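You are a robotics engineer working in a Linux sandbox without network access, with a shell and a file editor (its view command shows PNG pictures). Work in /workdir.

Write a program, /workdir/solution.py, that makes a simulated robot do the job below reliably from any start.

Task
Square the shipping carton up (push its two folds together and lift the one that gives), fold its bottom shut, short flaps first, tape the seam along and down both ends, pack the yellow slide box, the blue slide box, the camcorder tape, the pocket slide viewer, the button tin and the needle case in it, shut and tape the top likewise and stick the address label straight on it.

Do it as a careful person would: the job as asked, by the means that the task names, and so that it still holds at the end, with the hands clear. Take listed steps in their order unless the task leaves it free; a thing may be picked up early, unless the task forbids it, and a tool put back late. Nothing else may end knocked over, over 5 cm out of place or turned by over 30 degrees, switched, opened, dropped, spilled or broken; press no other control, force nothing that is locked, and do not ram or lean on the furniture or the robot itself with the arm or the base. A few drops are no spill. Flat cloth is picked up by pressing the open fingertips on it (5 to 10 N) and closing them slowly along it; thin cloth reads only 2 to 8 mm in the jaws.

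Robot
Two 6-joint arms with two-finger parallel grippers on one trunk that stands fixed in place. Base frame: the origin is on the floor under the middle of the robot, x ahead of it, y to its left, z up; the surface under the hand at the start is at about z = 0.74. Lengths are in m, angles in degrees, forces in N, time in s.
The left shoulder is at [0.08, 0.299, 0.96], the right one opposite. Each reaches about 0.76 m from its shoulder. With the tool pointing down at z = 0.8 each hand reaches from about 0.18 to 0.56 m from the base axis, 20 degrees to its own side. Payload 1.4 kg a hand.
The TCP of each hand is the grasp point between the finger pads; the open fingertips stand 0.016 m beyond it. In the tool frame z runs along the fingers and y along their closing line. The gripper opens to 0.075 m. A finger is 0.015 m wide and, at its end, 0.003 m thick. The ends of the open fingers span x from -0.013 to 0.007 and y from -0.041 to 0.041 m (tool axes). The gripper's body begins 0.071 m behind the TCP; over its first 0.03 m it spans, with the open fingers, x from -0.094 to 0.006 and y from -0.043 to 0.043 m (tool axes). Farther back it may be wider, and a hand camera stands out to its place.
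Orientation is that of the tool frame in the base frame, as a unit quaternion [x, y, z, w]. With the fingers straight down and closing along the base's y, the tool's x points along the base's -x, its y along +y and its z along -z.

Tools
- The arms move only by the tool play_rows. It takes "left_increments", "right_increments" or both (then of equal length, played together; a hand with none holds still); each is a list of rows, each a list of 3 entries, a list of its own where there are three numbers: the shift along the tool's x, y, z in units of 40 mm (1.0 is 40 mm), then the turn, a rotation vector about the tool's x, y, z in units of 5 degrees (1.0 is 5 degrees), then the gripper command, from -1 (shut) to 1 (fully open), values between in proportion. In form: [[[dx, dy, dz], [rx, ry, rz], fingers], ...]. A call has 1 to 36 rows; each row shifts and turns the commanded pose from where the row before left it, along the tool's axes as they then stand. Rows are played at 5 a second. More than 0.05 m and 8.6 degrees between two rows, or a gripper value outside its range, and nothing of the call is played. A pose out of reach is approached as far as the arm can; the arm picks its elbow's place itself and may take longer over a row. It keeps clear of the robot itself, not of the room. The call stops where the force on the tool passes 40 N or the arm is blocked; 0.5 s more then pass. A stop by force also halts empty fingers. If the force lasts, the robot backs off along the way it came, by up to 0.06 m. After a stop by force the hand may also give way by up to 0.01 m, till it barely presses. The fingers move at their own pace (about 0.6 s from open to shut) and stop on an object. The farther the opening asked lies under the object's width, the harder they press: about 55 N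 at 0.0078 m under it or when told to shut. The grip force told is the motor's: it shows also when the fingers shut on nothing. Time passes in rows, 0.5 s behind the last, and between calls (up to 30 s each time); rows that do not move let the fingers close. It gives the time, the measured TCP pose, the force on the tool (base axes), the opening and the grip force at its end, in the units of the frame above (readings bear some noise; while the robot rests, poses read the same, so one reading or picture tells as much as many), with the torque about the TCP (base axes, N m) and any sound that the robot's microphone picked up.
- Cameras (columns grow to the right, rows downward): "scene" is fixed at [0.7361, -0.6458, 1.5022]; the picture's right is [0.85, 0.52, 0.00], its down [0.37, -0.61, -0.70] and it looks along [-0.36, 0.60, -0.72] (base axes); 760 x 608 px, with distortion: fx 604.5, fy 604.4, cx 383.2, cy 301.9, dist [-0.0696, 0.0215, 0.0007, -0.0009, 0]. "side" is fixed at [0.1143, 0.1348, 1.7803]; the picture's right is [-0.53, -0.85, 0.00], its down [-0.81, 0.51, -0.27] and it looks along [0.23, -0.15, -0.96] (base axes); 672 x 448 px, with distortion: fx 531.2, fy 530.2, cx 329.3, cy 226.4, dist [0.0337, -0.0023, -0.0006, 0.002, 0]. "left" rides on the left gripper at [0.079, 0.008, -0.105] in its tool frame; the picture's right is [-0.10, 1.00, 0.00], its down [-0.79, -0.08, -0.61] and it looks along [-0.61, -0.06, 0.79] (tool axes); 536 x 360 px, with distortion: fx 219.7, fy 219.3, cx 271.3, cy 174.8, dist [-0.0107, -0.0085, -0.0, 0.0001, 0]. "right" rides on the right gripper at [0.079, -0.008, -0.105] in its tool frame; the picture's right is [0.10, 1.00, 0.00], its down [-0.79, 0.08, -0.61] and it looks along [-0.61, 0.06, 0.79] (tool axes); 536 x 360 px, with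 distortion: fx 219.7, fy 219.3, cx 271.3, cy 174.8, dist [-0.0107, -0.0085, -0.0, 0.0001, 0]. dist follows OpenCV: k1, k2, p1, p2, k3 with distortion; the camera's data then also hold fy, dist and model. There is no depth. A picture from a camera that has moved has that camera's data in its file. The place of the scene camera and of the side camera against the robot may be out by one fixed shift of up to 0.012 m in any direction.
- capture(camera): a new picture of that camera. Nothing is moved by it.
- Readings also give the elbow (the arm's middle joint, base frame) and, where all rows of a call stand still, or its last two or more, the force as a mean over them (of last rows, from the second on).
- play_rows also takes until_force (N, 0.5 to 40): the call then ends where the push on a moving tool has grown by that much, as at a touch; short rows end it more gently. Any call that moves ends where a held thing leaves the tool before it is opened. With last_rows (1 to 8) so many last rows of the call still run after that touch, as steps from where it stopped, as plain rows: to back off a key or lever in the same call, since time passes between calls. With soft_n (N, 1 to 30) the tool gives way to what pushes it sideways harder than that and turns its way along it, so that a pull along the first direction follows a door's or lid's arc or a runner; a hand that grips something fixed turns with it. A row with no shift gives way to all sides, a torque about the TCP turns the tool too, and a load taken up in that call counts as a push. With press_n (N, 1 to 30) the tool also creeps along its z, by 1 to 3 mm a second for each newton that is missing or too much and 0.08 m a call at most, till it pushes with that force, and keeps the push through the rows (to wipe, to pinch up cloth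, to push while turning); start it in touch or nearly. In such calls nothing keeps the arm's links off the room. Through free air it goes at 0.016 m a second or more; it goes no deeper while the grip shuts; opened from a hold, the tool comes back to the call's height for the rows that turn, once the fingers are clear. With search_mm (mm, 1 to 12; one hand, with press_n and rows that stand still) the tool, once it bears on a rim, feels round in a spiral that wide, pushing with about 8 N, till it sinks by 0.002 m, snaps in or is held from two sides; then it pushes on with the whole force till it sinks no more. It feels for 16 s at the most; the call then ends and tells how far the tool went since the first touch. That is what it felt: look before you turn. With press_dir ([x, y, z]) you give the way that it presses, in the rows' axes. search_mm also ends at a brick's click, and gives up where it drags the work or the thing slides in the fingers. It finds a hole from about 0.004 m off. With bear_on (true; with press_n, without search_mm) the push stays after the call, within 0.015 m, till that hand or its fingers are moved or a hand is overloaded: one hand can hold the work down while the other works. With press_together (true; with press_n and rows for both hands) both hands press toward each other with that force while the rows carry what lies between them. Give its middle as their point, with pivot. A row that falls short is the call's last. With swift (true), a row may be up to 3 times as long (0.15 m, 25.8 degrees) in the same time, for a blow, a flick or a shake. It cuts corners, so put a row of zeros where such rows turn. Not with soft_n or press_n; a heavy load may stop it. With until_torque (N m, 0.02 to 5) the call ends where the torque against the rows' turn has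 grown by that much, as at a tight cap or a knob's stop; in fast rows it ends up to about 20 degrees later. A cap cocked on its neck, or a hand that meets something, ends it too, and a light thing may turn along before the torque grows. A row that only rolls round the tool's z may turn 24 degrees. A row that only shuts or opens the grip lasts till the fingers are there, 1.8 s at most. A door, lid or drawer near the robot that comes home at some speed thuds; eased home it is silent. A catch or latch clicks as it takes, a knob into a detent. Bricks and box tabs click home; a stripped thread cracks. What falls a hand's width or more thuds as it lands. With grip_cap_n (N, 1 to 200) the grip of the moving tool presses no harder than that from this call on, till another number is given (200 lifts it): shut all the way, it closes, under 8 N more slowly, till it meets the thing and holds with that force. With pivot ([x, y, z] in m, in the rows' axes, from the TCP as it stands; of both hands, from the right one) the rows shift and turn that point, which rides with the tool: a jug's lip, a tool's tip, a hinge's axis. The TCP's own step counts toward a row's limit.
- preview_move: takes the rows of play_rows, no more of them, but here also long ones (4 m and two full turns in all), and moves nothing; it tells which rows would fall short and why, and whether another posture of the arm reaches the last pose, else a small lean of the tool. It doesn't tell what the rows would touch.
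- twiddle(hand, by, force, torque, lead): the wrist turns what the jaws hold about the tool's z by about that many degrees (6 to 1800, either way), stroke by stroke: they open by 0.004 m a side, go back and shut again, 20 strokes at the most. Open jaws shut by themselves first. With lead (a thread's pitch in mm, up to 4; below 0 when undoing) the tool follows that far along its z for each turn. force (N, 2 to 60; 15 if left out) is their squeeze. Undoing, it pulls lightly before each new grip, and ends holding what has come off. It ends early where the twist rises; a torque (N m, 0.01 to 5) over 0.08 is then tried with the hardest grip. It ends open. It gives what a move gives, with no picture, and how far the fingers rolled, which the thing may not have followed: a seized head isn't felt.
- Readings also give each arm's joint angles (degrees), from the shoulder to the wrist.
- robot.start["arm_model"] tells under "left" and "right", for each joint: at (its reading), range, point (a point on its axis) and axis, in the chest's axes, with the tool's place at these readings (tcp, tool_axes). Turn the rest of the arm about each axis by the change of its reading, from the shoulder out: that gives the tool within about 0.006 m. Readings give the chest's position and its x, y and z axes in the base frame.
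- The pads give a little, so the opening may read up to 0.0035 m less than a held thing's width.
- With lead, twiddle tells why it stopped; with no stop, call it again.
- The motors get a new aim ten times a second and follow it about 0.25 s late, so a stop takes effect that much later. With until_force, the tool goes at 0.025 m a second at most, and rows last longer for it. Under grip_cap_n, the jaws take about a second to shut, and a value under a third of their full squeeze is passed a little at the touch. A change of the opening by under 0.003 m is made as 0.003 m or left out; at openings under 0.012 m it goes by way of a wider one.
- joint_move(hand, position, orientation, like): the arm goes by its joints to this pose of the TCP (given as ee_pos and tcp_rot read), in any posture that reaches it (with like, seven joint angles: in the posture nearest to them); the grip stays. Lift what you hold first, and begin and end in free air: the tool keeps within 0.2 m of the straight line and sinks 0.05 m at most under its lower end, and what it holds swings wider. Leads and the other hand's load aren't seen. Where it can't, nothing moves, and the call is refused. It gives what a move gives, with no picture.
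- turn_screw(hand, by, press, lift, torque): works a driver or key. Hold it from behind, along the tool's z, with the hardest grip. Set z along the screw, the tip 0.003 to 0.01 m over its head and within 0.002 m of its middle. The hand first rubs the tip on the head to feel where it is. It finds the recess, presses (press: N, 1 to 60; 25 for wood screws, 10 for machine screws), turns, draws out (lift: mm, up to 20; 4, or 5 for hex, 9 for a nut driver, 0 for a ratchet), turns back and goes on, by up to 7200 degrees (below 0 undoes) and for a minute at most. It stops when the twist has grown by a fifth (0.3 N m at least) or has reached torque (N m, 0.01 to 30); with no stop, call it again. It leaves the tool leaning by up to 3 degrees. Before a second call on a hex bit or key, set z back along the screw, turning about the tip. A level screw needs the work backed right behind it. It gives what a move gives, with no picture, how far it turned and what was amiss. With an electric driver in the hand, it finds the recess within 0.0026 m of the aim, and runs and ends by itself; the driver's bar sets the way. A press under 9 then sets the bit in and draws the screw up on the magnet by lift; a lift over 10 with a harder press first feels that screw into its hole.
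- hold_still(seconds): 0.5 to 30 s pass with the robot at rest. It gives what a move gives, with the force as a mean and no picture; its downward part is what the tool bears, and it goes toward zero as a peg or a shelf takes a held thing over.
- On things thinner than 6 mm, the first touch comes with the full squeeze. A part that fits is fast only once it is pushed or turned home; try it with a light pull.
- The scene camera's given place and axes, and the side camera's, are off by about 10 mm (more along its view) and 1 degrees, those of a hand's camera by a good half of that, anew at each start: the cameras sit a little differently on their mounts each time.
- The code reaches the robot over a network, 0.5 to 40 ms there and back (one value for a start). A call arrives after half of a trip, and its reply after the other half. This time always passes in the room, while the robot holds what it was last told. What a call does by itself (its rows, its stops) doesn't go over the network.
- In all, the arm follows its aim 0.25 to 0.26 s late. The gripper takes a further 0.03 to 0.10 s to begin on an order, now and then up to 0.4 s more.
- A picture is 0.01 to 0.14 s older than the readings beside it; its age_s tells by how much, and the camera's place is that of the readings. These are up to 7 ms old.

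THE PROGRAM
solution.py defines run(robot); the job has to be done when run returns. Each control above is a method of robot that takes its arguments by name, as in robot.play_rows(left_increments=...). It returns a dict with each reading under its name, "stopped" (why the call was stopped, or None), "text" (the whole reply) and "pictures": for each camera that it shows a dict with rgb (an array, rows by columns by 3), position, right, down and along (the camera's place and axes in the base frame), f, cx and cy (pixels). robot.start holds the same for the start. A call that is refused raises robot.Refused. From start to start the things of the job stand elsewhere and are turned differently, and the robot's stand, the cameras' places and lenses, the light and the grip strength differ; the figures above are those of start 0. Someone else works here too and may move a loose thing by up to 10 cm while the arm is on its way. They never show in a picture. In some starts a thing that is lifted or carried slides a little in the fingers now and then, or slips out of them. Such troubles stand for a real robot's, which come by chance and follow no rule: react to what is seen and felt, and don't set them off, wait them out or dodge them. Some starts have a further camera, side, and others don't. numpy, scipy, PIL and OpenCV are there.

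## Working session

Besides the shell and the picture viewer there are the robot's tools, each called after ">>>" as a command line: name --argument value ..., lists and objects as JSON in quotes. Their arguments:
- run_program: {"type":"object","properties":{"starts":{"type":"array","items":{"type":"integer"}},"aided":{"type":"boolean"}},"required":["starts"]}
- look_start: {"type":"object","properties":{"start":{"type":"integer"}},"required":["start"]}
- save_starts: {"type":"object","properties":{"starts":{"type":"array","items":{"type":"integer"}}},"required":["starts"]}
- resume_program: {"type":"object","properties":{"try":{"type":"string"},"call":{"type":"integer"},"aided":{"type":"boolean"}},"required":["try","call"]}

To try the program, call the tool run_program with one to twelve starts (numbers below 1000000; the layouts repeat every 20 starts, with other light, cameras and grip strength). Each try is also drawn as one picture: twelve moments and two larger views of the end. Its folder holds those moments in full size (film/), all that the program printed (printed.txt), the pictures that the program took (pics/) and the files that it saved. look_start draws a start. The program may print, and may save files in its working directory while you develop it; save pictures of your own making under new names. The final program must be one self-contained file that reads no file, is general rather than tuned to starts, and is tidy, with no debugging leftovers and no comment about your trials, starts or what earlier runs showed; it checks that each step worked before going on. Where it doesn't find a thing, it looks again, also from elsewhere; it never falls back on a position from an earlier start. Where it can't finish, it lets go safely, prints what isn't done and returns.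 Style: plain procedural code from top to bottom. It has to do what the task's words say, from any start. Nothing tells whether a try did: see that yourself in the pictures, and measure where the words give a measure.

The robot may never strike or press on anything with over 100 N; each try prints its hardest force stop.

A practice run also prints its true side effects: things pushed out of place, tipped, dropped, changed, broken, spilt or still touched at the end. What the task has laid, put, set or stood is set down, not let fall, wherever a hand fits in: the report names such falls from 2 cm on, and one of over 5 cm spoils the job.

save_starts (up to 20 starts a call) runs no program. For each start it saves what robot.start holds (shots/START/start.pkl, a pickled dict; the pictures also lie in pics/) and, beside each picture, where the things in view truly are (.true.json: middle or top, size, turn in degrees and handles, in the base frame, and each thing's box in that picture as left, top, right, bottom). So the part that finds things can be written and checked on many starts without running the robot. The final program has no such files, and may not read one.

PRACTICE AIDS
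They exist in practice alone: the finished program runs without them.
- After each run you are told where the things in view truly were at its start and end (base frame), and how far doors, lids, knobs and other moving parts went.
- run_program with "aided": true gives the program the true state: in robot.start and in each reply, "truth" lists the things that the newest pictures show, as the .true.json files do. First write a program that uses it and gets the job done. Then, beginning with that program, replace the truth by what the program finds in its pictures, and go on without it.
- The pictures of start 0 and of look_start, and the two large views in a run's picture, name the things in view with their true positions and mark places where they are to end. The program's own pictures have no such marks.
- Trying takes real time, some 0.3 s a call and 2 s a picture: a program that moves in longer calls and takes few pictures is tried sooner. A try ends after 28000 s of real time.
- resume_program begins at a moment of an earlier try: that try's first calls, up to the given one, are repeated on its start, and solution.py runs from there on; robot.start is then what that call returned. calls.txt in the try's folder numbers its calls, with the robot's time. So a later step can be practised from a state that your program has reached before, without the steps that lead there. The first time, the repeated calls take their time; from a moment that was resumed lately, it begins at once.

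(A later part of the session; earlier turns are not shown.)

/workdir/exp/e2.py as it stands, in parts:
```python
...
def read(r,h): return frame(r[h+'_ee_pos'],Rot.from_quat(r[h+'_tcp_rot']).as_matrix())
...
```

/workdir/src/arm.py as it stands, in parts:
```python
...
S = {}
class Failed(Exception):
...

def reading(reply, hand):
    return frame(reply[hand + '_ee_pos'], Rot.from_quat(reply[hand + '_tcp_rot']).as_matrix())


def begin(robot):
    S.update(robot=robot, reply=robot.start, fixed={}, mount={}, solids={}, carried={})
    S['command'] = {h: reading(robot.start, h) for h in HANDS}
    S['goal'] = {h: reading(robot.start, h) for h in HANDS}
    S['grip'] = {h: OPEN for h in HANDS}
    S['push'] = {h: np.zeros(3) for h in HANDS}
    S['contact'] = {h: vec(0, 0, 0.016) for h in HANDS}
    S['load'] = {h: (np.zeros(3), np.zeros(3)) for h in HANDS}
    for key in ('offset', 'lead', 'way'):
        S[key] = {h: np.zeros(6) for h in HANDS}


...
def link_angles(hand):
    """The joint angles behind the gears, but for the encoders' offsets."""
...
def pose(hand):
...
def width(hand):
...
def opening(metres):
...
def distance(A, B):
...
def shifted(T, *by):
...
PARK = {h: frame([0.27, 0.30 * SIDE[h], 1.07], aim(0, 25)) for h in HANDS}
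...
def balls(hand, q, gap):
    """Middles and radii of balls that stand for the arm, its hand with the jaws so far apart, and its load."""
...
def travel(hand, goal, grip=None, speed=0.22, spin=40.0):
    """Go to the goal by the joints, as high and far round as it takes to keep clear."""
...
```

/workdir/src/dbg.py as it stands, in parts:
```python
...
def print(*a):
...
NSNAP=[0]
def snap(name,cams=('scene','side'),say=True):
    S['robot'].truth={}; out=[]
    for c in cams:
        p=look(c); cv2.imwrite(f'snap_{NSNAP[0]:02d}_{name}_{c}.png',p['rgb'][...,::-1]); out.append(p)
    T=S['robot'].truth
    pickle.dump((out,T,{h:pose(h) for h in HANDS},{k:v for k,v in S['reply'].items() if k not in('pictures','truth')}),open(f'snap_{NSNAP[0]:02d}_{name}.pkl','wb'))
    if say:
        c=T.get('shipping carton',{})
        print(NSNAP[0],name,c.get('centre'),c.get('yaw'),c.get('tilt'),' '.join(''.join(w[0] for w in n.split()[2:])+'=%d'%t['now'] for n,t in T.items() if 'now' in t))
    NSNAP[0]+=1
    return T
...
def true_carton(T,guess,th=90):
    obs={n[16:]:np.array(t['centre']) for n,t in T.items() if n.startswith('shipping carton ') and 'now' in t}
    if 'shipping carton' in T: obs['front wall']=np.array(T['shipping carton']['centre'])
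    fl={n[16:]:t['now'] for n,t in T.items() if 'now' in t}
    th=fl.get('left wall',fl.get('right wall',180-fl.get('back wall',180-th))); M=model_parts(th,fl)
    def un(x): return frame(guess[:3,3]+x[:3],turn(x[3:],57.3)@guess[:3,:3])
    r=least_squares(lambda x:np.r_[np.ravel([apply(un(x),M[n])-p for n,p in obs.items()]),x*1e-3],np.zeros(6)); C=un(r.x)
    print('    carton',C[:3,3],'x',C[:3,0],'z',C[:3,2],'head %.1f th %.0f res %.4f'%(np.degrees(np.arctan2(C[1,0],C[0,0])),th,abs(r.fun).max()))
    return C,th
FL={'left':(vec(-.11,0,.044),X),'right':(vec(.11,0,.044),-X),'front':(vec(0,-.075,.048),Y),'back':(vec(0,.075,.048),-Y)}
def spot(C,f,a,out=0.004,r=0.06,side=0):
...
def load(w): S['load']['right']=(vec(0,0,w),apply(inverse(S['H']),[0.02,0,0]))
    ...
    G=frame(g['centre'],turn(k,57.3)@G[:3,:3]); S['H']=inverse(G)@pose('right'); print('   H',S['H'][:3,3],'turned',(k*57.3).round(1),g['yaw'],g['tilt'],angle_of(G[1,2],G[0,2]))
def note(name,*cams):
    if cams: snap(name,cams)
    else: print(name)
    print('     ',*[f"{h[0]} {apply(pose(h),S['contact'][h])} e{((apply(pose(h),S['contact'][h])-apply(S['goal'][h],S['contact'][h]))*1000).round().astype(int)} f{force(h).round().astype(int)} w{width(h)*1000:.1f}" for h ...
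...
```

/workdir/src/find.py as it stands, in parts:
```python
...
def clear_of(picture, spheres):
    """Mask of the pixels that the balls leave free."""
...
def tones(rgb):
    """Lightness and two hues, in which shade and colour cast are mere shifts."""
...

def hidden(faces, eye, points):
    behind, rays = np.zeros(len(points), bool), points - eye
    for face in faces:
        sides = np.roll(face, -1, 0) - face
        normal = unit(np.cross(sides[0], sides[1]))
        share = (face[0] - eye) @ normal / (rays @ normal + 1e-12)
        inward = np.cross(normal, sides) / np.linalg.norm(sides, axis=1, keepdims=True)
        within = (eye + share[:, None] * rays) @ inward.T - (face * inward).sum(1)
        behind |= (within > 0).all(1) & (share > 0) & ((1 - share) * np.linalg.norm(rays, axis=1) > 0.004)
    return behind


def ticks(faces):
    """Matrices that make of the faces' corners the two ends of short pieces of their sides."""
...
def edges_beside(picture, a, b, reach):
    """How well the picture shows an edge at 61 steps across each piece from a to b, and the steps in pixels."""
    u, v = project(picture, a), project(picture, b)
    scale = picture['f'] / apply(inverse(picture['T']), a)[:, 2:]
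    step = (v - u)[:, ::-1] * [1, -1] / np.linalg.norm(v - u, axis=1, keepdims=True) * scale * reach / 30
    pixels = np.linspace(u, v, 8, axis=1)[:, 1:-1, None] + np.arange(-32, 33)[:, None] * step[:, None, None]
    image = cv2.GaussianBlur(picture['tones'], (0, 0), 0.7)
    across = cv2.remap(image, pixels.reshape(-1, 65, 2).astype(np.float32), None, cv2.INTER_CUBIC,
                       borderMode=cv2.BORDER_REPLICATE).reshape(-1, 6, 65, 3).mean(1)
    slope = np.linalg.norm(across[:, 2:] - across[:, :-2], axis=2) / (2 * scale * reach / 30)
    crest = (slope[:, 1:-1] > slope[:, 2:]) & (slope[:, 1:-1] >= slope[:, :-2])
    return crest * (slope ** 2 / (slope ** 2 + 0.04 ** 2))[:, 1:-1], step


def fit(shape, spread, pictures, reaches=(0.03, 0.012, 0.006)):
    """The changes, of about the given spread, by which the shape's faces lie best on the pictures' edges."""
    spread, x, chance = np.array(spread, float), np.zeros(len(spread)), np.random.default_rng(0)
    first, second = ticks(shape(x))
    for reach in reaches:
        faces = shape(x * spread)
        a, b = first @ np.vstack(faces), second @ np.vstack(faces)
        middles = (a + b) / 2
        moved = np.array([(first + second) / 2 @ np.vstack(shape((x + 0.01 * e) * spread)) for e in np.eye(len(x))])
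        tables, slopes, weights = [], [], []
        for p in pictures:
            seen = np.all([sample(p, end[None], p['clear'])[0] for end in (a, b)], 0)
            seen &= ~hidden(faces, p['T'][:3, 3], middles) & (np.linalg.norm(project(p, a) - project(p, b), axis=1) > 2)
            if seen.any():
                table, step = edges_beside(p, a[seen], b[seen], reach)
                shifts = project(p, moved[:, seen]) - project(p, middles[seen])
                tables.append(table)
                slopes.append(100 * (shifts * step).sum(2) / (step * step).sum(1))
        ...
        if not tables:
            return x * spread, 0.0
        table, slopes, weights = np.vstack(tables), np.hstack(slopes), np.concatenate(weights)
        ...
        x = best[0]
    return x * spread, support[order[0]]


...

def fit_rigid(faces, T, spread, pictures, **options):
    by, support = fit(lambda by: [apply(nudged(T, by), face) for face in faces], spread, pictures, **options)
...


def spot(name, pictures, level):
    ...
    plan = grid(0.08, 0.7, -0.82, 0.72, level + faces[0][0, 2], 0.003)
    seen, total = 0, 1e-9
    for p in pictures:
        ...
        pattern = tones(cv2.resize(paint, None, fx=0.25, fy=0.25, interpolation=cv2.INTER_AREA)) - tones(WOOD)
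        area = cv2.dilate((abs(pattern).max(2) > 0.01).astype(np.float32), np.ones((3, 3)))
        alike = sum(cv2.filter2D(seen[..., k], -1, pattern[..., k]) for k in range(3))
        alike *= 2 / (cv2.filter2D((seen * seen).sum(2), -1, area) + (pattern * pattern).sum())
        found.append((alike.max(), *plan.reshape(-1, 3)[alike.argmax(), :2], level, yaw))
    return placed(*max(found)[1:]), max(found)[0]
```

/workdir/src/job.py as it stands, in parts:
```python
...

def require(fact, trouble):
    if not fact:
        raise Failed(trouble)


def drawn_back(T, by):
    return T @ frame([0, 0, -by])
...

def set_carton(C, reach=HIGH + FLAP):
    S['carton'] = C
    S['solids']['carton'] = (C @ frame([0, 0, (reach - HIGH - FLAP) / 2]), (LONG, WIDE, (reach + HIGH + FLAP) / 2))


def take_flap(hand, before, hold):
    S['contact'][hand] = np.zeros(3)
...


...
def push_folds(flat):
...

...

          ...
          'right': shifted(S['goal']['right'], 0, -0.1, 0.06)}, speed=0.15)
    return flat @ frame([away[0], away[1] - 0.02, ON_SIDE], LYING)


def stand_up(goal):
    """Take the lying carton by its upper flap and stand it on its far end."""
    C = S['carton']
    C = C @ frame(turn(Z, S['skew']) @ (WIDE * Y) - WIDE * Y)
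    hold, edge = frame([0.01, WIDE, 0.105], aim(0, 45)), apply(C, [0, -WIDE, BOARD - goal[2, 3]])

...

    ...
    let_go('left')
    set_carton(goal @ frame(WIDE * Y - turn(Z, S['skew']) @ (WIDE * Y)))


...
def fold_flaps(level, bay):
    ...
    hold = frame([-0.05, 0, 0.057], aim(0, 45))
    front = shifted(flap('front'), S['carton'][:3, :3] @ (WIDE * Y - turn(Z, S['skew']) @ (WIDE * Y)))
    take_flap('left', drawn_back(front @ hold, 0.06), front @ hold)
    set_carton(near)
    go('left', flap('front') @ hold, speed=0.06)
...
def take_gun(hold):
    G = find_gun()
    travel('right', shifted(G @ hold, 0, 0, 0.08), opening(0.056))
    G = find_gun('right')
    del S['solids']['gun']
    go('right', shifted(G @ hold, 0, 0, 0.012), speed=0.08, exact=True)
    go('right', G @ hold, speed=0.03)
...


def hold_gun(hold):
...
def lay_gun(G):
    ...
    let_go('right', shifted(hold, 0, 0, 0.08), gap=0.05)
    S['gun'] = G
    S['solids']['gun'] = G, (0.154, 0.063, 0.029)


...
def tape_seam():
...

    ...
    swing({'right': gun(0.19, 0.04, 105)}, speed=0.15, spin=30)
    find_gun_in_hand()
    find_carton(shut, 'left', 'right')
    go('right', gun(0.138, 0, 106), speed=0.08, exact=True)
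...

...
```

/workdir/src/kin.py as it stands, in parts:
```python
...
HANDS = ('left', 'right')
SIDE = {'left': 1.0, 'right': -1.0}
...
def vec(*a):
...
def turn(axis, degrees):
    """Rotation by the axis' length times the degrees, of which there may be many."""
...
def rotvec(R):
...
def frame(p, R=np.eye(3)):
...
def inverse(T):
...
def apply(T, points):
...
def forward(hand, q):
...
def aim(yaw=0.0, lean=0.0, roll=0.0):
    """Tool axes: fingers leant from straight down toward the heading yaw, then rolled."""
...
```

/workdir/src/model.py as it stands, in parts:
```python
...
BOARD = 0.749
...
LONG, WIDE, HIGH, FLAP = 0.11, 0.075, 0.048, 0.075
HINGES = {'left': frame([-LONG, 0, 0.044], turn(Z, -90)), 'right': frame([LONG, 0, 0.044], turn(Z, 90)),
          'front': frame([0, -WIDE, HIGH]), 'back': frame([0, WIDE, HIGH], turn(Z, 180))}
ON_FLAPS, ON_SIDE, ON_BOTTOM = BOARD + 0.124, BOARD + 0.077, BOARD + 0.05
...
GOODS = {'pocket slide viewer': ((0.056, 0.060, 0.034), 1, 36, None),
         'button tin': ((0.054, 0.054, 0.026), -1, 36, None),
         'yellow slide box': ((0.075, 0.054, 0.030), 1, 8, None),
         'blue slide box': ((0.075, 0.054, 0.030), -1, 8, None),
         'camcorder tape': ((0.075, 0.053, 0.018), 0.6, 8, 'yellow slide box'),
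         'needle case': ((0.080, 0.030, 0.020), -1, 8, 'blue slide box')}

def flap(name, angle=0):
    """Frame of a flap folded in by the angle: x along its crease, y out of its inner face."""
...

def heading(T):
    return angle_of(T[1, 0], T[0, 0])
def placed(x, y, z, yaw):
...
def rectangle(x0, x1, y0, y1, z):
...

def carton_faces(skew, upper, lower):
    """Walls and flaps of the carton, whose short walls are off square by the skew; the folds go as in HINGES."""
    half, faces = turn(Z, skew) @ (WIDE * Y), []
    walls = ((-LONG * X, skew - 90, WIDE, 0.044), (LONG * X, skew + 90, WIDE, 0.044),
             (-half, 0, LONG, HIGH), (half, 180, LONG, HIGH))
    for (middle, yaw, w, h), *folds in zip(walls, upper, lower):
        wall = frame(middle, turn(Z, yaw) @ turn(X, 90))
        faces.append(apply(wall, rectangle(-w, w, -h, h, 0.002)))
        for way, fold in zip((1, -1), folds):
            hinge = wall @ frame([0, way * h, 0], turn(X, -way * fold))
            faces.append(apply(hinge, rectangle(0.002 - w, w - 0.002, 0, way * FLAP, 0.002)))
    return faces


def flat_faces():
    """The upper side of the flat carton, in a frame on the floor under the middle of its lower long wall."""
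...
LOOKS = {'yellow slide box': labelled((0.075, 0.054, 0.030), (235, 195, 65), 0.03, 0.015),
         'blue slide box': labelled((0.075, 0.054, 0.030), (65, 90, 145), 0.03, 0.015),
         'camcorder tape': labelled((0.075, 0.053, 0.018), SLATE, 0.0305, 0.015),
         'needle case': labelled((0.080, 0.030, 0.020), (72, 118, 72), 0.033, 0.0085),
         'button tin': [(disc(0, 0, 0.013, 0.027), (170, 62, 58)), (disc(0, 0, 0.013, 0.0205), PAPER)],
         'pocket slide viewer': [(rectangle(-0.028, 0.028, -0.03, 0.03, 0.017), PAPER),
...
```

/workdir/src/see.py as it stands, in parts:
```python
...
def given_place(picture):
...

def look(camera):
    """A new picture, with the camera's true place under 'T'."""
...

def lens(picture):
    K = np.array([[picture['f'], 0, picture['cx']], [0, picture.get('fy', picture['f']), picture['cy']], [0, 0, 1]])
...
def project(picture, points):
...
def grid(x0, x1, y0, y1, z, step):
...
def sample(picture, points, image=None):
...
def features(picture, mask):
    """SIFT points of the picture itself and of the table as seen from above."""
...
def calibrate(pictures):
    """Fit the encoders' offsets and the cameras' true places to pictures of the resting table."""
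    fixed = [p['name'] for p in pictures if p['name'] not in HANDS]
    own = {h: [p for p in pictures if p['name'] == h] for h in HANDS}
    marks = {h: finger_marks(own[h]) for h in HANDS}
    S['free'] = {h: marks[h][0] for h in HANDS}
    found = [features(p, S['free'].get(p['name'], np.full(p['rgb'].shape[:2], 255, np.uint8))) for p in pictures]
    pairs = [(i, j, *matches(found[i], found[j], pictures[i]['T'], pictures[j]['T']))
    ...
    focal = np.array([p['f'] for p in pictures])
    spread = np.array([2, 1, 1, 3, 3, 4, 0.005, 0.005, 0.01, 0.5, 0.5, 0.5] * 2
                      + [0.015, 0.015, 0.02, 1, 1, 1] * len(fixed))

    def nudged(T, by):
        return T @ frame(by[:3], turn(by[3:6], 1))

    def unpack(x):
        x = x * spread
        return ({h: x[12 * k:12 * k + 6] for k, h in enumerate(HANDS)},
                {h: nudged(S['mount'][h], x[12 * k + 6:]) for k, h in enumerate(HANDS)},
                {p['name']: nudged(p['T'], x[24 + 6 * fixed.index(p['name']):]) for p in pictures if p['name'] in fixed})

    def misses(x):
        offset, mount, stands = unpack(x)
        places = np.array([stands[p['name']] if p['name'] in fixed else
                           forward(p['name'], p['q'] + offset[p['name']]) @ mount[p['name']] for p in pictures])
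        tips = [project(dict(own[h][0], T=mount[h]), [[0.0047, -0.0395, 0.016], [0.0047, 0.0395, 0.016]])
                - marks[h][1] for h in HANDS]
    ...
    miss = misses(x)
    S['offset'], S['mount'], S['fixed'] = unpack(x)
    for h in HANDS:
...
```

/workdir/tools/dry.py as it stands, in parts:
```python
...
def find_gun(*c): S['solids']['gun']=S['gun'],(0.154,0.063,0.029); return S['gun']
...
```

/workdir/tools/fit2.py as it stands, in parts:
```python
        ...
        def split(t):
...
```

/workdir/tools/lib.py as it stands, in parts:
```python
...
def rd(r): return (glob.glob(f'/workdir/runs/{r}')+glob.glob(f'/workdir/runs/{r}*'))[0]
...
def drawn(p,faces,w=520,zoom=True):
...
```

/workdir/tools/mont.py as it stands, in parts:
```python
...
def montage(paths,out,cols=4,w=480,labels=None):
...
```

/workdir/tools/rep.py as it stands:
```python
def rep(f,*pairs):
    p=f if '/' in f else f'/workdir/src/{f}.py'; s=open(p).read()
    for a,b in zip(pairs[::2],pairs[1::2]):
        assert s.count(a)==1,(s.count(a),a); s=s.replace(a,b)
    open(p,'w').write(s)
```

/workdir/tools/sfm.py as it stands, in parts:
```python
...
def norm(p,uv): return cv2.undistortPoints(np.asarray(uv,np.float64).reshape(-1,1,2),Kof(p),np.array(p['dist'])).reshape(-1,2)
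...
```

```bash
cd /workdir && cat /tmp/lay2.py; python3 /tmp/lay2.py
```

```text
exec(open('/workdir/tools/lib.py').read())
col={'yellow slide box':(0,200,230),'blue slide box':(200,80,0),'camcorder tape':(30,30,30),'pocket slide viewer':(170,170,170),'button tin':(30,30,200),'needle case':(30,150,30)}
ims=[]
for i in range(20):
    T=truth_of(i); cx,cy,_=T['shipping carton']['centre']; im=np.full((330,440,3),255,np.uint8)
    def px(p): p=np.array(p); return np.c_[(cy+0.46-p[:,1])*620,(0.65-p[:,0])*620].astype(np.int32)
    def rect(c,yaw,a,b,k,t=1):
        P=px(apply(frame([*c[:2],0],turn(Z,yaw)),[[a,b,0],[a,-b,0],[-a,-b,0],[-a,b,0]]))
        cv2.fillPoly(im,[P],k) if t<0 else cv2.polylines(im,[P],True,k,t)
    b=T['packing board']; rect(b['centre'],b['yaw'],.46,.18,(200,200,200))
    rect([cx,cy-0.075],0,.123,.185,(50,100,160)); yc=min(-0.08,cy-0.015)
    rect([cx+0.06,cy-0.1],0,.123,.11,(255,150,150)); rect([0.43,yc],-46,.11,.075,(255,0,255)); rect([0.35,yc],-62,.11,.075,(0,200,200))
    for n,k in col.items():
        if n in T: t=T[n]; rect(t['centre'],t['yaw'],t['size'][0]/2,t['size'][1]/2,k,-1)
    for p in px([[cx+0.125,cy-0.015],[cx,cy+0.116]]): cv2.circle(im,tuple(map(int,p)),3,(0,0,255),-1)
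    cv2.putText(im,'%d cy %.3f'%(i,cy),(5,320),0,0.6,(0,0,0),2); ims.append(im)
cv2.imwrite('/workdir/v/m.png',np.vstack([np.hstack(ims[r*4:r*4+4]) for r in range(5)]))
```

View /workdir/v/m.png

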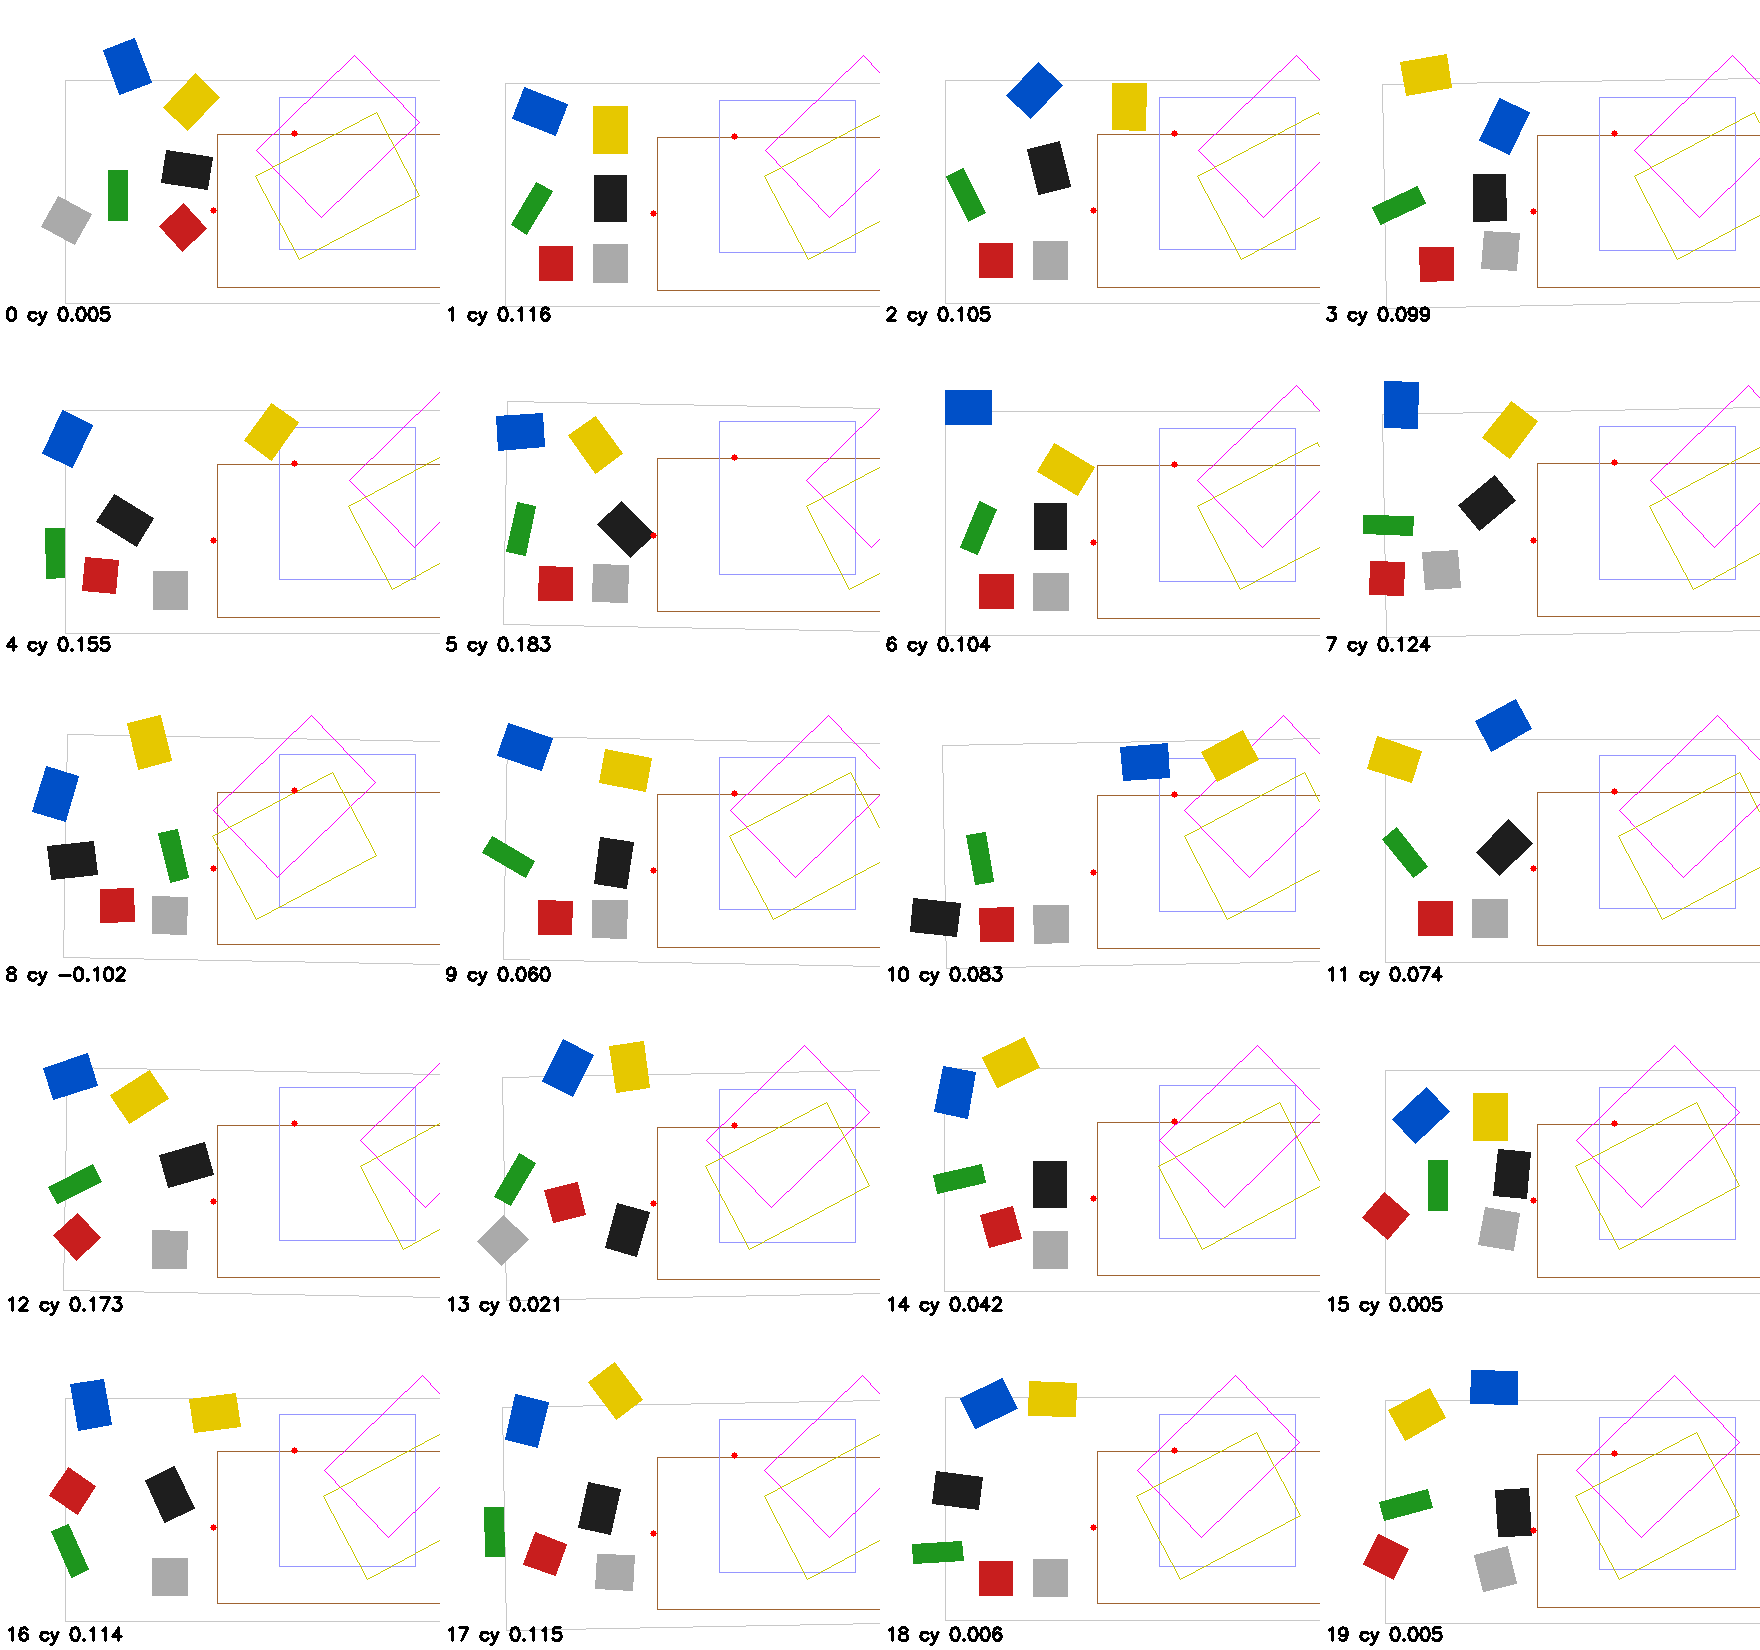

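```bash
cd /workdir && cp -r src /tmp/src_062 && cat > /tmp/ed.py <<'E'
import sys; sys.path.insert(0,'/workdir/tools')
from rep import rep
s=open('/workdir/src/see.py').read()
a=s.index('def look('); b=s.index('def lens(')
s=s[:a]+'''def camera_place(picture, offset, mount):
    name = picture['name']
    return forward(name, picture['joints'][name] + offset[name]) @ mount[name] if name in HANDS else mount[name]


def look(camera):
    """A new picture, with the arms' state and the camera's true place."""
    picture = dict(S['robot'].capture(camera=camera)['pictures'][camera], name=camera,
                   joints={h: link_angles(h) for h in HANDS}, gaps={h: width(h) for h in HANDS})
    carrier = reading(S['reply'], camera) if camera in HANDS else np.eye(4)
    S['mount'].setdefault(camera, inverse(carrier) @ given_place(picture))
    return dict(picture, T=camera_place(picture, S['offset'], S['mount']))


'''+s[b:]
open('/workdir/src/see.py','w').write(s)
rep('see',"""    fixed = [p['name'] for p in pictures if p['name'] not in HANDS]
""","""    fixed = [p['name'] for p in pictures if p['name'] not in HANDS]
""",
"""    S['free'] = {h: marks[h][0] for h in HANDS}
    found = [features(p, S['free'].get(p['name'], np.full(p['rgb'].shape[:2], 255, np.uint8))) for p in pictures]""",
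"""    found = [features(p, np.full(p['rgb'].shape[:2], 255, np.uint8) if p['name'] in fixed else marks[p['name']][0])
             for p in pictures]""",
"""    spread = np.array([2, 1, 1, 3, 3, 4, 0.005, 0.005, 0.01, 0.5, 0.5, 0.5] * 2
                      + [0.015, 0.015, 0.02, 1, 1, 1] * len(fixed))

    def nudged(T, by):
        return T @ frame(by[:3], turn(by[3:6], 1))

    def unpack(x):
        x = x * spread
        return ({h: x[12 * k:12 * k + 6] for k, h in enumerate(HANDS)},
                {h: nudged(S['mount'][h], x[12 * k + 6:]) for k, h in enumerate(HANDS)},
                {p['name']: nudged(p['T'], x[24 + 6 * fixed.index(p['name']):]) for p in pictures if p['name'] in fixed})

    def misses(x):
        offset, mount, stands = unpack(x)
        places = np.array([stands[p['name']] if p['name'] in fixed else
                           forward(p['name'], p['q'] + offset[p['name']]) @ mount[p['name']] for p in pictures])
""","""    spread = np.ravel([[2, 1, 1, 3, 3, 4]] * 2 + [[0.005, 0.005, 0.01, 0.5, 0.5, 0.5]] * 2
                      + [[0.015, 0.015, 0.02, 1, 1, 1]] * len(fixed))

    def unpack(x):
        rows = (x * spread).reshape(-1, 6)
        return dict(zip(HANDS, rows)), {name: S['mount'][name] @ frame(by[:3], turn(by[3:], 1))
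                                        for name, by in zip([*HANDS, *fixed], rows[2:])}

    def misses(x):
        offset, mount = unpack(x)
        places = np.array([camera_place(p, offset, mount) for p in pictures])
""","""    S['offset'], S['mount'], S['fixed'] = unpack(x)""","""    S['offset'], S['mount'] = unpack(x)""")
rep('arm',"fixed={}, mount={}, solids={}, carried={})","mount={}, things={}, solids={}, carried={})")

s=open('/workdir/src/model.py').read()
a=s.index('def flap('); b=s.index('def heading(')
s=s[:a]+'''def crease(name, skew):
    """Frame of a flap's crease when the short walls are off square by the skew, the front wall staying put."""
    T = HINGES[name]
    aside = (turn(Z, skew) @ Y - Y) * (T[1, 3] + WIDE)
    return frame(T[:3, 3] + aside, turn(Z, skew * (name in HANDS)) @ T[:3, :3])


def flap(name, angle=0):
    """Frame of a flap folded in by the angle: x along its crease, y out of its inner face."""
    return S['carton'] @ crease(name, S['skew']) @ frame([0, 0, 0], turn(X, -angle))


'''+s[b:]
a=s.index('def carton_faces('); b=s.index('def flat_faces(')
s=s[:a]+'''def carton_faces(skew, upper, lower):
    """Walls and flaps of the carton, with the upper flaps folded in the order of HINGES and the lower ones alike."""
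    faces = []
    for name, fold in zip(HINGES, upper):
        T, w = crease(name, skew), WIDE if name in HANDS else LONG
        card = rectangle(0.002 - w, w - 0.002, 0, FLAP, 0.002)
        faces += [apply(T, rectangle(-w, w, -2 * T[2, 3], 0, 0.002) @ turn(X, -90)),
                  apply(T, card @ turn(X, fold - 90)), apply(T, card @ turn(X, lower - 90)) * [1, 1, -1]]
    return faces


'''+s[b:]
s+='''LEVELS = {name: BOARD + size[2] / 2 for name, (size, *_) in GOODS.items()} | {'tape gun': 0.778, 'address label': 0.824}
BULK = ({name: (np.eye(4), vec(*size) / 2) for name, (size, *_) in GOODS.items()}
        | {'tape gun': (np.eye(4), (0.154, 0.063, 0.029)), 'address label': (frame([0.013, 0, -0.04]), (0.07, 0.058, 0.04))})
'''
open('/workdir/src/model.py','w').write(s)

rep('find','''def hidden(''','''def prepared(picture):
    """The picture with its tones and with the mask of what the arms leave free."""
    picture = dict(picture, T=camera_place(picture, S['offset'], S['mount']))
    arms = [balls(h, picture['joints'][h] + S['offset'][h], picture['gaps'][h]) for h in HANDS]
    return dict(picture, tones=cv2.GaussianBlur(tones(picture['rgb']), (0, 0), 0.7), clear=clear_of(picture, arms))


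def views(*hands):
    return [prepared(look(camera)) for camera in ('scene', *hands)]


def hidden(''',
"""    image = cv2.GaussianBlur(picture['tones'], (0, 0), 0.7)
    across = cv2.remap(image,""","""    across = cv2.remap(picture['tones'],""",
'''def fit(shape, spread, pictures, reaches=(0.03, 0.012, 0.006)):''','''def fit(shape, spread, pictures, reaches=(0.03, 0.012, 0.006), guess=0):''',
"""    first, second = ticks(shape(x))
""","""    first, second = ticks(shape(guess + x))
""",
"faces = shape(x * spread)","faces = shape(guess + x * spread)",
"moved = np.array([(first + second) / 2 @ np.vstack(shape((x + 0.01 * e) * spread)) for e in np.eye(len(x))])",
"moved = (first + second) / 2 @ [np.vstack(shape(guess + (x + 0.01 * e) * spread)) for e in np.eye(len(x))]",
"return x * spread, 0.0","return guess + x * spread, 0.0",
"return x * spread, support[order[0]]\n",'''return guess + x * spread, support[order[0]]


def seek(shape, spread, pictures, shifts):
    """The best fit from among many first guesses of the place."""
    rough = [fit(shape, spread, pictures, (0.03,), np.r_[shift[:2], np.zeros(len(spread) - 2)]) for shift in shifts]
    rough.sort(key=lambda found: -found[1])
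    return max((fit(shape, spread, pictures, guess=by) for by, _ in rough[:4]), key=lambda found: found[1])
''')
s=open('/workdir/src/find.py').read()
a=s.index('def fit_rigid('); b=s.index('    seen, total = 0')
s=s[:a]+'''def rigid(faces, T):
    return lambda by: [apply(nudged(T, by), face) for face in faces]


def spot(name, pictures, area):
    """Where in the area the thing's colours fit best, as seen from above, and how well."""
    faces, colours = zip(*LOOKS[name])
    plan = grid(*area, LEVELS[name] + faces[0][0, 2], 0.003)
'''+s[b:].replace(', level, yaw))',', LEVELS[name], yaw))').replace("        area = cv2.dilate","        cover = cv2.dilate").replace("-1, area)","-1, cover)")+'''

# ---------------------------------------------------------------- finding the things

BENCH = (0.08, 0.7, -0.82, 0.72)


def set_thing(name, T):
    S['things'][name] = T
    S['solids'][name] = T @ BULK[name][0], BULK[name][1]


def locate(name, pictures, area=BENCH):
    """Note where the pictures show the thing, and tell whether they do."""
    T, score = spot(name, pictures, area)
    by, support = fit(rigid([face for face, _ in LOOKS[name]], T), (0.004, 0.004, 0.002, 6), pictures, (0.012, 0.006))
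    seen(name, pictures, nudged(T, by), score, support)  #D
    if score > 0.55:
        set_thing(name, nudged(T, by))
    return score > 0.55


def find(name, hand):
    """Look for the thing round its last place; failing that, all over the bench and from elsewhere."""
    x, y = S['things'][name][:2, 3]
    if not locate(name, views(hand), (x - 0.22, x + 0.22, y - 0.22, y + 0.22)):
        require(locate(name, look_round(hand)), f'the {name} is nowhere to be seen')
    return S['things'][name]


def look_round(hand):
    pictures = []
    for T in (frame([0.33, 0.42 * SIDE[hand], 1.0], aim(0, 8)), frame([0.38, 0.2 * SIDE[hand], 1.02], aim(0, 10)), PARK[hand]):
        travel(hand, T)
        pictures += views(hand)
    return pictures


def find_all(pictures):
    """Find the things in the survey's pictures, and give the flat carton's frame."""
    pictures, wood = [prepared(p) for p in pictures if p['name'] != 'side'], grid(0.17, 0.55, -0.45, 0.35, BOARD, 0.01)
    S['wood'] = {name: np.median(np.vstack([sample(p, wood, p['tones'])[sample(p, wood, p['clear']) > 0]
                                            for p in pictures if p['name'] == name]), 0) for name in ('scene', *HANDS)}
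    for name in LOOKS:
        hand = 'left' if name in GOODS else 'right'
        require(locate(name, [p for p in pictures if p['name'] in (hand, 'scene')]) or locate(name, look_round(hand)),
                f'the {name} is nowhere to be seen')
    shape, spread = rigid(flat_faces(), np.eye(4)), (0.015, 0.015, 0.002, 2)
    by, _ = seek(shape, spread, pictures[::4], grid(0.28, 0.35, -0.2, 0.3, 0, 0.035).reshape(-1, 3))
    by, support = fit(shape, spread, pictures, (0.012, 0.006), by)
    seen('flat', pictures[-1:], placed(*by), support)  #D
    require(support > 0.22, 'the flat carton is nowhere to be seen')
    return placed(by[0], by[1], 0, by[3])


def set_carton(C, reach=HIGH + FLAP):
    S['carton'] = C
    S['solids']['carton'] = (C @ frame([0, 0, (reach - HIGH - FLAP) / 2]), (LONG, WIDE, (reach + HIGH + FLAP) / 2))


def find_carton(folds, *hands, doubt=4):
    """Note the carton's place and skew, and give its flaps' folds; those that are expected are passed in."""
    C, pictures, upper = S['carton'], views(*hands), vec(*[folds.get(name, 0) for name in HINGES])
    spread = [0.015, 0.015, 0.002, 7, 0.3 if S['turned'] else doubt, *np.where((upper > 5) & (upper < 85), 10, 3)]

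    def shape(by):
        return [apply(nudged(C, by), face) for face in carton_faces(S['skew'] + by[4], upper + by[5:], 90 * S['turned'])]

    by, support = fit(shape, spread, pictures)
    if support < 0.38:
        far, better = seek(shape, spread, pictures, grid(-0.1, 0.09, -0.1, 0.09, 0, 0.045).reshape(-1, 3))
        print('    seek', by, support, far, better)  #D
        by = far if better > support + 0.06 else by
    S['skew'] += by[4]
    set_carton(nudged(C, by[:4] * [1, 1, 0, 1]), HIGH + FLAP * np.cos(np.radians(upper.min())))
    seen_carton(pictures, C, by, upper, support)  #D
    return dict(zip(HINGES, upper + by[5:]))


def find_gun_in_hand():
    """The hand's hold on the gun, which may have slid and swung between the pads."""
    del S['carried']['right']
    H, faces = pose('right'), [face for face, _ in LOOKS['tape gun']]

    def slid(by):
        return frame(by[:3], turn([0, by[3], by[4]], 1)) @ inverse(S['gun hold'])

    pictures = [prepared(look('right'))]
    by, support = fit(lambda by: [apply(H @ slid(by), face) for face in faces], (0.005, 0.001, 0.004, 4, 1), pictures)
    seen_gun(pictures, H @ slid(by), by, support)  #D
    return inverse(slid(by))
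'''
open('/workdir/src/find.py','w').write(s)

rep('job','''def require(fact, trouble):
    if not fact:
        raise Failed(trouble)


''','','''def set_carton(C, reach=HIGH + FLAP):
    S['carton'] = C
    S['solids']['carton'] = (C @ frame([0, 0, (reach - HIGH - FLAP) / 2]), (LONG, WIDE, (reach + HIGH + FLAP) / 2))


''','',
"""    C = S['carton']
    C = C @ frame(turn(Z, S['skew']) @ (WIDE * Y) - WIDE * Y)
""","""    aside = crease('back', S['skew']) @ inverse(HINGES['back'])
    C = S['carton'] @ aside
""","set_carton(goal @ frame(WIDE * Y - turn(Z, S['skew']) @ (WIDE * Y)))","set_carton(goal @ inverse(aside))",
"""    front = shifted(flap('front'), S['carton'][:3, :3] @ (WIDE * Y - turn(Z, S['skew']) @ (WIDE * Y)))
    take_flap('left', drawn_back(front @ hold, 0.06), front @ hold)
""","""    take_flap('left', drawn_back(flap('front') @ hold, 0.06), flap('front') @ hold)
""",
"""    G = find_gun()
    travel('right', shifted(G @ hold, 0, 0, 0.08), opening(0.056))
    G = find_gun('right')
    del S['solids']['gun']
""","""    G = hover('right', 'tape gun', lambda G: shifted(G @ hold, 0, 0, 0.09), opening(0.056))
""",
"""    S['gun'] = G
    S['solids']['gun'] = G, (0.154, 0.063, 0.029)
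""","""    set_thing('tape gun', G)
""",
"""    find_gun_in_hand()
    find_carton(shut, 'left', 'right')""","""    hold_gun(find_gun_in_hand())
    find_carton(shut, 'left', 'right')""",
"""    find_gun_in_hand()
    lay_gun""","""    hold_gun(find_gun_in_hand())
    lay_gun""",
'''def take_flap(''','''def hover(hand, name, above, grip):
    """Go over the thing, and follow it if it has been moved meanwhile."""
    for _ in range(4):
        before = S['things'][name]
        travel(hand, above(before), grip)
        there = S['goal'][hand]
        if distance(before, find(name, hand))[0] < 0.02 and distance(there, S['goal'][hand])[0] < 0.01:
            del S['solids'][name]
            return S['things'][name]
    raise Failed(f'the {name} cannot be made out')


def take_flap(''',
"away[1] - 0.02, ON_SIDE","away[1] - 0.005, ON_SIDE")
rep('arm','''def reading(''','''def require(fact, trouble):
    if not fact:
        raise Failed(trouble)


def reading(''')
E
python3 /tmp/ed.py; sed -i "s/^    seen(/    saw(/" src/find.py; grep -n "saw\|seen_" src/find.py
cat > src/aid.py <<'E'
def keep(name,pics,faces):
    T=dict(S['robot'].truth); S['robot'].truth={}
    if len(pics)<7:
        pickle.dump(([{k:v for k,v in p.items() if k!='tones'} for p in pics],T,{h:pose(h) for h in HANDS},{k:v for k,v in S['reply'].items() if k not in('pictures','truth')},faces,{k:S.get(k) for k in('carton','skew','turned','wood','gun hold','things')}),open(f'snap_{NSNAP[0]:03d}_{name.split()[-1]}.pkl','wb'))
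    NSNAP[0]+=1; return T
def saw(name,pics,G,*scores):
    T=keep(name,pics,[apply(G,f) for f in ([f for f,_ in LOOKS[name]] if name in LOOKS else flat_faces())]) if len(pics)<7 else S['robot'].truth
    t=T.get({'tape gun':'red tape gun','flat':'shipping carton'}.get(name,name))
    print(NSNAP[0]-1,name,G[:3,3],'%.0f'%heading(G),np.round(scores,2),*(('vs truth',((G[:3,3]-t['centre'])*1000).round(),round((heading(G)-t['yaw']+45)%90-45),'tilt',t['tilt']) if t else ()))
def angles(T): return ' '.join(''.join(w[0] for w in n.split()[2:])+'=%d'%t['now'] for n,t in sorted(T.items()) if 'now' in t and abs(t['now'])>1)
def seen_carton(pics,C0,by,upper,support):
    C=S['carton']; T=keep('carton',pics,[apply(shifted(C,0,0,by[2]),f) for f in carton_faces(S['skew'],upper+by[5:],90*S['turned'])]); F=frame([0,0,0],turn(X,180*S['turned'])); tr=''
    if sum('now' in t for t in T.values())>2:
        mid=C@frame((turn(Z,S['skew'])@Y-Y)*WIDE); B=true_carton(T,mid@F,90+S['skew'])[0]@F
        tr='vs truth %s %.1f tilt %.0f'%(((mid-B)[:3,3]*1000).round(),heading(C)-heading(B),np.linalg.norm(rotvec(B[:3,:3]@C[:3,:3].T)[:2]))
    print(NSNAP[0]-1,'carton',C[:3,3],'%.1f'%heading(C),'by',(by[:3]*1000).round(),'%.1f'%by[3],'th %.0f'%(90+S['skew']),(upper+by[5:]).round(),'s%.2f'%support,tr,angles(T))
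def seen_gun(pics,G,by,support):
    saw('tape gun',pics,G,support); print('    slid',(by[:3]*1000).round(),by[3:].round(1))
E
python3 - <<'E'
import sys; sys.path.insert(0,'/workdir/tools')
from rep import rep
s=open('/workdir/src/dbg.py').read()
a=s.index("FL={'left'"); b=s.index('def note(')
s=s[:a]+s[b:]
s=s.replace("    print('    carton',C[:3,3],'x'","    ('    carton',C[:3,3],'x'").replace("p=look(c); cv2.imwrite(f'snap_{NSNAP[0]:02d}_{name}_{c}.png',p['rgb'][...,::-1]); out.append(p)","out.append(look(c))").replace(':02d',':03d')
s=s.replace("""c.get('tilt'),' '.join(''.join(w[0] for w in n.split()[2:])+'=%d'%t['now'] for n,t in T.items() if 'now' in t))""","c.get('tilt'),angles(T))\n    S['robot'].truth={}")
open('/workdir/src/dbg.py','w').write(s)
open('/workdir/tools/sv.py','w').write('''# sv.py run 'pat[:cam],...' cols width [cx cy cz r]: montage of snaps with the fitted faces
exec(open('/workdir/tools/lib.py').read())
r,pat=sys.argv[1:3]; cols=int(sys.argv[3]); w=int(sys.argv[4]); ims=[];labs=[]
for r in r.split(','):
  for q in pat.split(','):
    q,_,cams=q.partition(':')
    for f in sorted(glob.glob(f'{rd(r)}/snap_{q}*.pkl')):
        d=pickle.load(open(f,'rb'))
        for p in d[0]:
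            if cams and p['name'][0] not in cams: continue
            im=p['rgb'][...,::-1].copy()
            if len(d)>4 and len(sys.argv)<6: im=drawn(p,d[4],w)
            elif p['name'] in HANDS: im=cv2.resize(cv2.rotate(im,cv2.ROTATE_180)[:,28:508],(w,w*3//4),interpolation=cv2.INTER_CUBIC)
            else:
                v=np.array(sys.argv[5:9] or [0.37,-0.06,0.87,0.25],float); c=v[:3]; u=project(p,c); k=w/(2*v[3]*p['f']/np.linalg.norm(c-p['T'][:3,3]))
                im=cv2.warpAffine(im,np.array([[k,0,w/2-k*u[0]],[0,k,w*3/8-k*u[1]]]),(w,w*3//4),flags=cv2.INTER_CUBIC)
            ims.append((255*(im/255.)**0.8).astype(np.uint8)); labs.append(r[-2:]+' '+os.path.basename(f)[5:-4])
montage(ims,'/workdir/v/m.png',cols,w,labs)
''')
E
sed -n 1,12p /workdir/tools/mont.py
```

```text
157:    saw(name, pictures, nudged(T, by), score, support)  #D
191:    saw('flat', pictures[-1:], placed(*by), support)  #D
216:    seen_carton(pictures, C, by, upper, support)  #D
230:    seen_gun(pictures, H @ slid(by), by, support)  #D
import sys,cv2,numpy as np
def montage(paths,out,cols=4,w=480,labels=None):
    ims=[]
    for i,p in enumerate(paths):
        im=cv2.imread(p) if isinstance(p,str) else p
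        if im is None: continue
        h=int(im.shape[0]*w/im.shape[1])
        im=cv2.resize(im,(w,h),interpolation=cv2.INTER_AREA if w<im.shape[1] else cv2.INTER_CUBIC)
        cv2.putText(im,str(labels[i]) if labels else (p[-28:] if isinstance(p,str) else str(i)),(4,16),0,0.5,(0,255,255),1)
        ims.append(im)
    H=max(i.shape[0] for i in ims)
    ims=[np.pad(i,((0,H-i.shape[0]),(0,0),(0,0))) for i in ims]
```

```bash
cd /workdir && for s in 1 8 9; do echo == $s; grep -E "sweep|rise|floor" runs/059_start$s/printed.txt | awk '{printf "%s ", $0; if ($1!="sweep") print ""}' | sed 's/sweep//g'; done; cat runs/060_start9/log.txt runs/061_start8/log.txt 2>/dev/null | head -40
```

```text
== 1
 0.141 [ 0.138 -0.019  0.003]  0.1352 [ 0.135 -0.022  0.01 ]  0.1295 [ 0.13  -0.023  0.01 ]  0.1238 [ 0.123 -0.023  0.008]  0.118 [ 0.118 -0.022  0.009] rise 0.0018 [ 0.117 -0.021  0.748] 
 0.118 [ 0.115 -0.022  0.009]  0.1162 [ 0.118 -0.022  0.009]  0.1145 [ 0.115 -0.022  0.008]  0.1128 [ 0.114 -0.022  0.008]  0.111 [ 0.113 -0.022  0.01 ] rise 0.0021 [ 0.111 -0.021  0.749] 
floor {'left': np.float64(0.7464656400973865), 'right': np.float64(0.7469358015274161)} 
== 8
 0.141 [ 0.131 -0.021 -0.001]  0.1352 [ 0.14  -0.023  0.013]  0.1295 [ 0.132 -0.023  0.009]  0.1238 [ 0.127 -0.02   0.008]  0.118 [ 0.118 -0.021  0.01 ] rise -0.0021 [ 0.116 -0.021  0.749] 
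 0.118 [ 0.122 -0.023  0.016]  0.1162 [ 0.112 -0.018  0.001]  0.1145 [ 0.112 -0.02   0.003]  0.1128 [ 0.114 -0.023  0.011]  0.111 [ 0.113 -0.024  0.012] rise -0.0016 [ 0.111 -0.022  0.75 ] 
 0.111 [ 0.112 -0.023  0.011]  0.1092 [ 0.107 -0.022  0.008]  0.1075 [ 0.107 -0.023  0.009]  0.1058 [ 0.106 -0.022  0.01 ]  0.104 [ 0.104 -0.022  0.008] rise 0.0067 [ 0.105 -0.025  0.758] 
 0.104 [ 0.104 -0.024  0.017]  0.1022 [ 0.104 -0.023  0.014]  0.1005 [ 0.102 -0.021  0.008]  0.0988 [ 0.1   -0.022  0.008]  0.097 [ 0.099 -0.022  0.009] rise 0.0076 [ 0.093 -0.025  0.759] 
    require(0.0018 < rise < 0.005, 'the fingertips did not find the edge of the flat carton') 
== 9
 0.141 [ 0.141 -0.019  0.001]  0.1352 [ 0.135 -0.021  0.011]  0.1295 [ 0.128 -0.021  0.009]  0.1238 [ 0.123 -0.025  0.01 ]  0.118 [ 0.12  -0.024  0.009] rise 0.0006 [ 0.117 -0.022  0.744] 
 0.118 [ 0.113 -0.022  0.009]  0.1162 [ 0.114 -0.023  0.008]  0.1145 [ 0.116 -0.023  0.008]  0.1128 [ 0.116 -0.022  0.009]  0.111 [ 0.113 -0.022  0.01 ] rise 0.0009 [ 0.11  -0.02   0.744] 
 0.111 [ 0.112 -0.021  0.012]  0.1092 [ 0.107 -0.02   0.007]  0.1075 [ 0.107 -0.02   0.006]  0.1058 [ 0.107 -0.022  0.009]  0.104 [ 0.107 -0.024  0.012] rise 0.0009 [ 0.103 -0.019  0.744] 
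 0.104 [ 0.097 -0.018  0.008]  0.1022 [ 0.104 -0.021  0.011]  0.1005 [ 0.104 -0.023  0.011]  0.0988 [ 0.098 -0.023  0.007]  0.097 [ 0.097 -0.022  0.007] rise 0.0013 [ 0.097 -0.021  0.744] 
    require(0.0018 < rise < 0.005, 'the fingertips did not find the edge of the flat carton') 
0 flat [0.31, 0.06, 0.751] -91.0 0 lbf=0 lw=2 rw=2 rbf=0 bw=178
0.14 [153.  -20.7   9.8] [137.3 -20.3  -1.4] [135.6 -18.4  -5.1] [136.  -18.6  -5.6]
0.14 [151.4 -24.6  10.7] [139.3 -23.1   0.7] [137.4 -22.4   0.2] [138.6 -23.7   0.2]
0.12 [132.8 -20.6  10.5] [122.9 -20.7   1.2] [122.2 -20.2   0.5] [122.7 -20.9   0.5]
    carton [0.31, 0.06, 0.751] -91.0 tip rel [122.7 -20.9   0.5]
0.117 [130.5 -21.3  10.5] [116.6 -22.7   1.7] [116.5 -22.4   0.6] [116.5 -22.4   0.7]
    carton [0.303, 0.06, 0.751] -90.0 tip rel [123.1 -24.4   0.7]
0.114 [128.  -18.6  11.7] [117.5 -22.9   3.6] [114.5 -21.7   1.4] [105.5 -24.    1.1]
    carton [0.284, 0.059, 0.751] -88.0 tip rel [123.6 -27.3   1.1]
0.111 [124.4 -19.3  12. ] [117.6 -22.5   4. ] [108.8 -23.1   2. ] [107.5 -23.6   1.8]
    carton [0.267, 0.058, 0.751] -86.0 tip rel [123.7 -27.5   1.8]
0.108 [122.4 -19.1   9.2] [113.9 -23.3   5.1] [107.7 -26.1   2. ] [107.9 -25.2   1.6]
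    carton [0.251, 0.055, 0.751] -84.0 tip rel [123.1 -27.6   1.6]
0.114 [127.3 -18.5   9.8] [117.8 -24.5   3.3] [117.2 -24.4   2.4] [116.3 -24.5   2.1]
0.114 [127.8 -19.    9.7] [117.8 -21.5   3.3] [117.6 -21.5   2.4] [117.1 -22.1   2.4]
    carton [0.238, 0.054, 0.751] -82.0 tip rel [129.3 -27.    2.4]
0 flat [0.314, -0.102, 0.751] -91.0 0 bw=178 bbf=0 rbf=0 rw=2 btf=0 rtf=0
```

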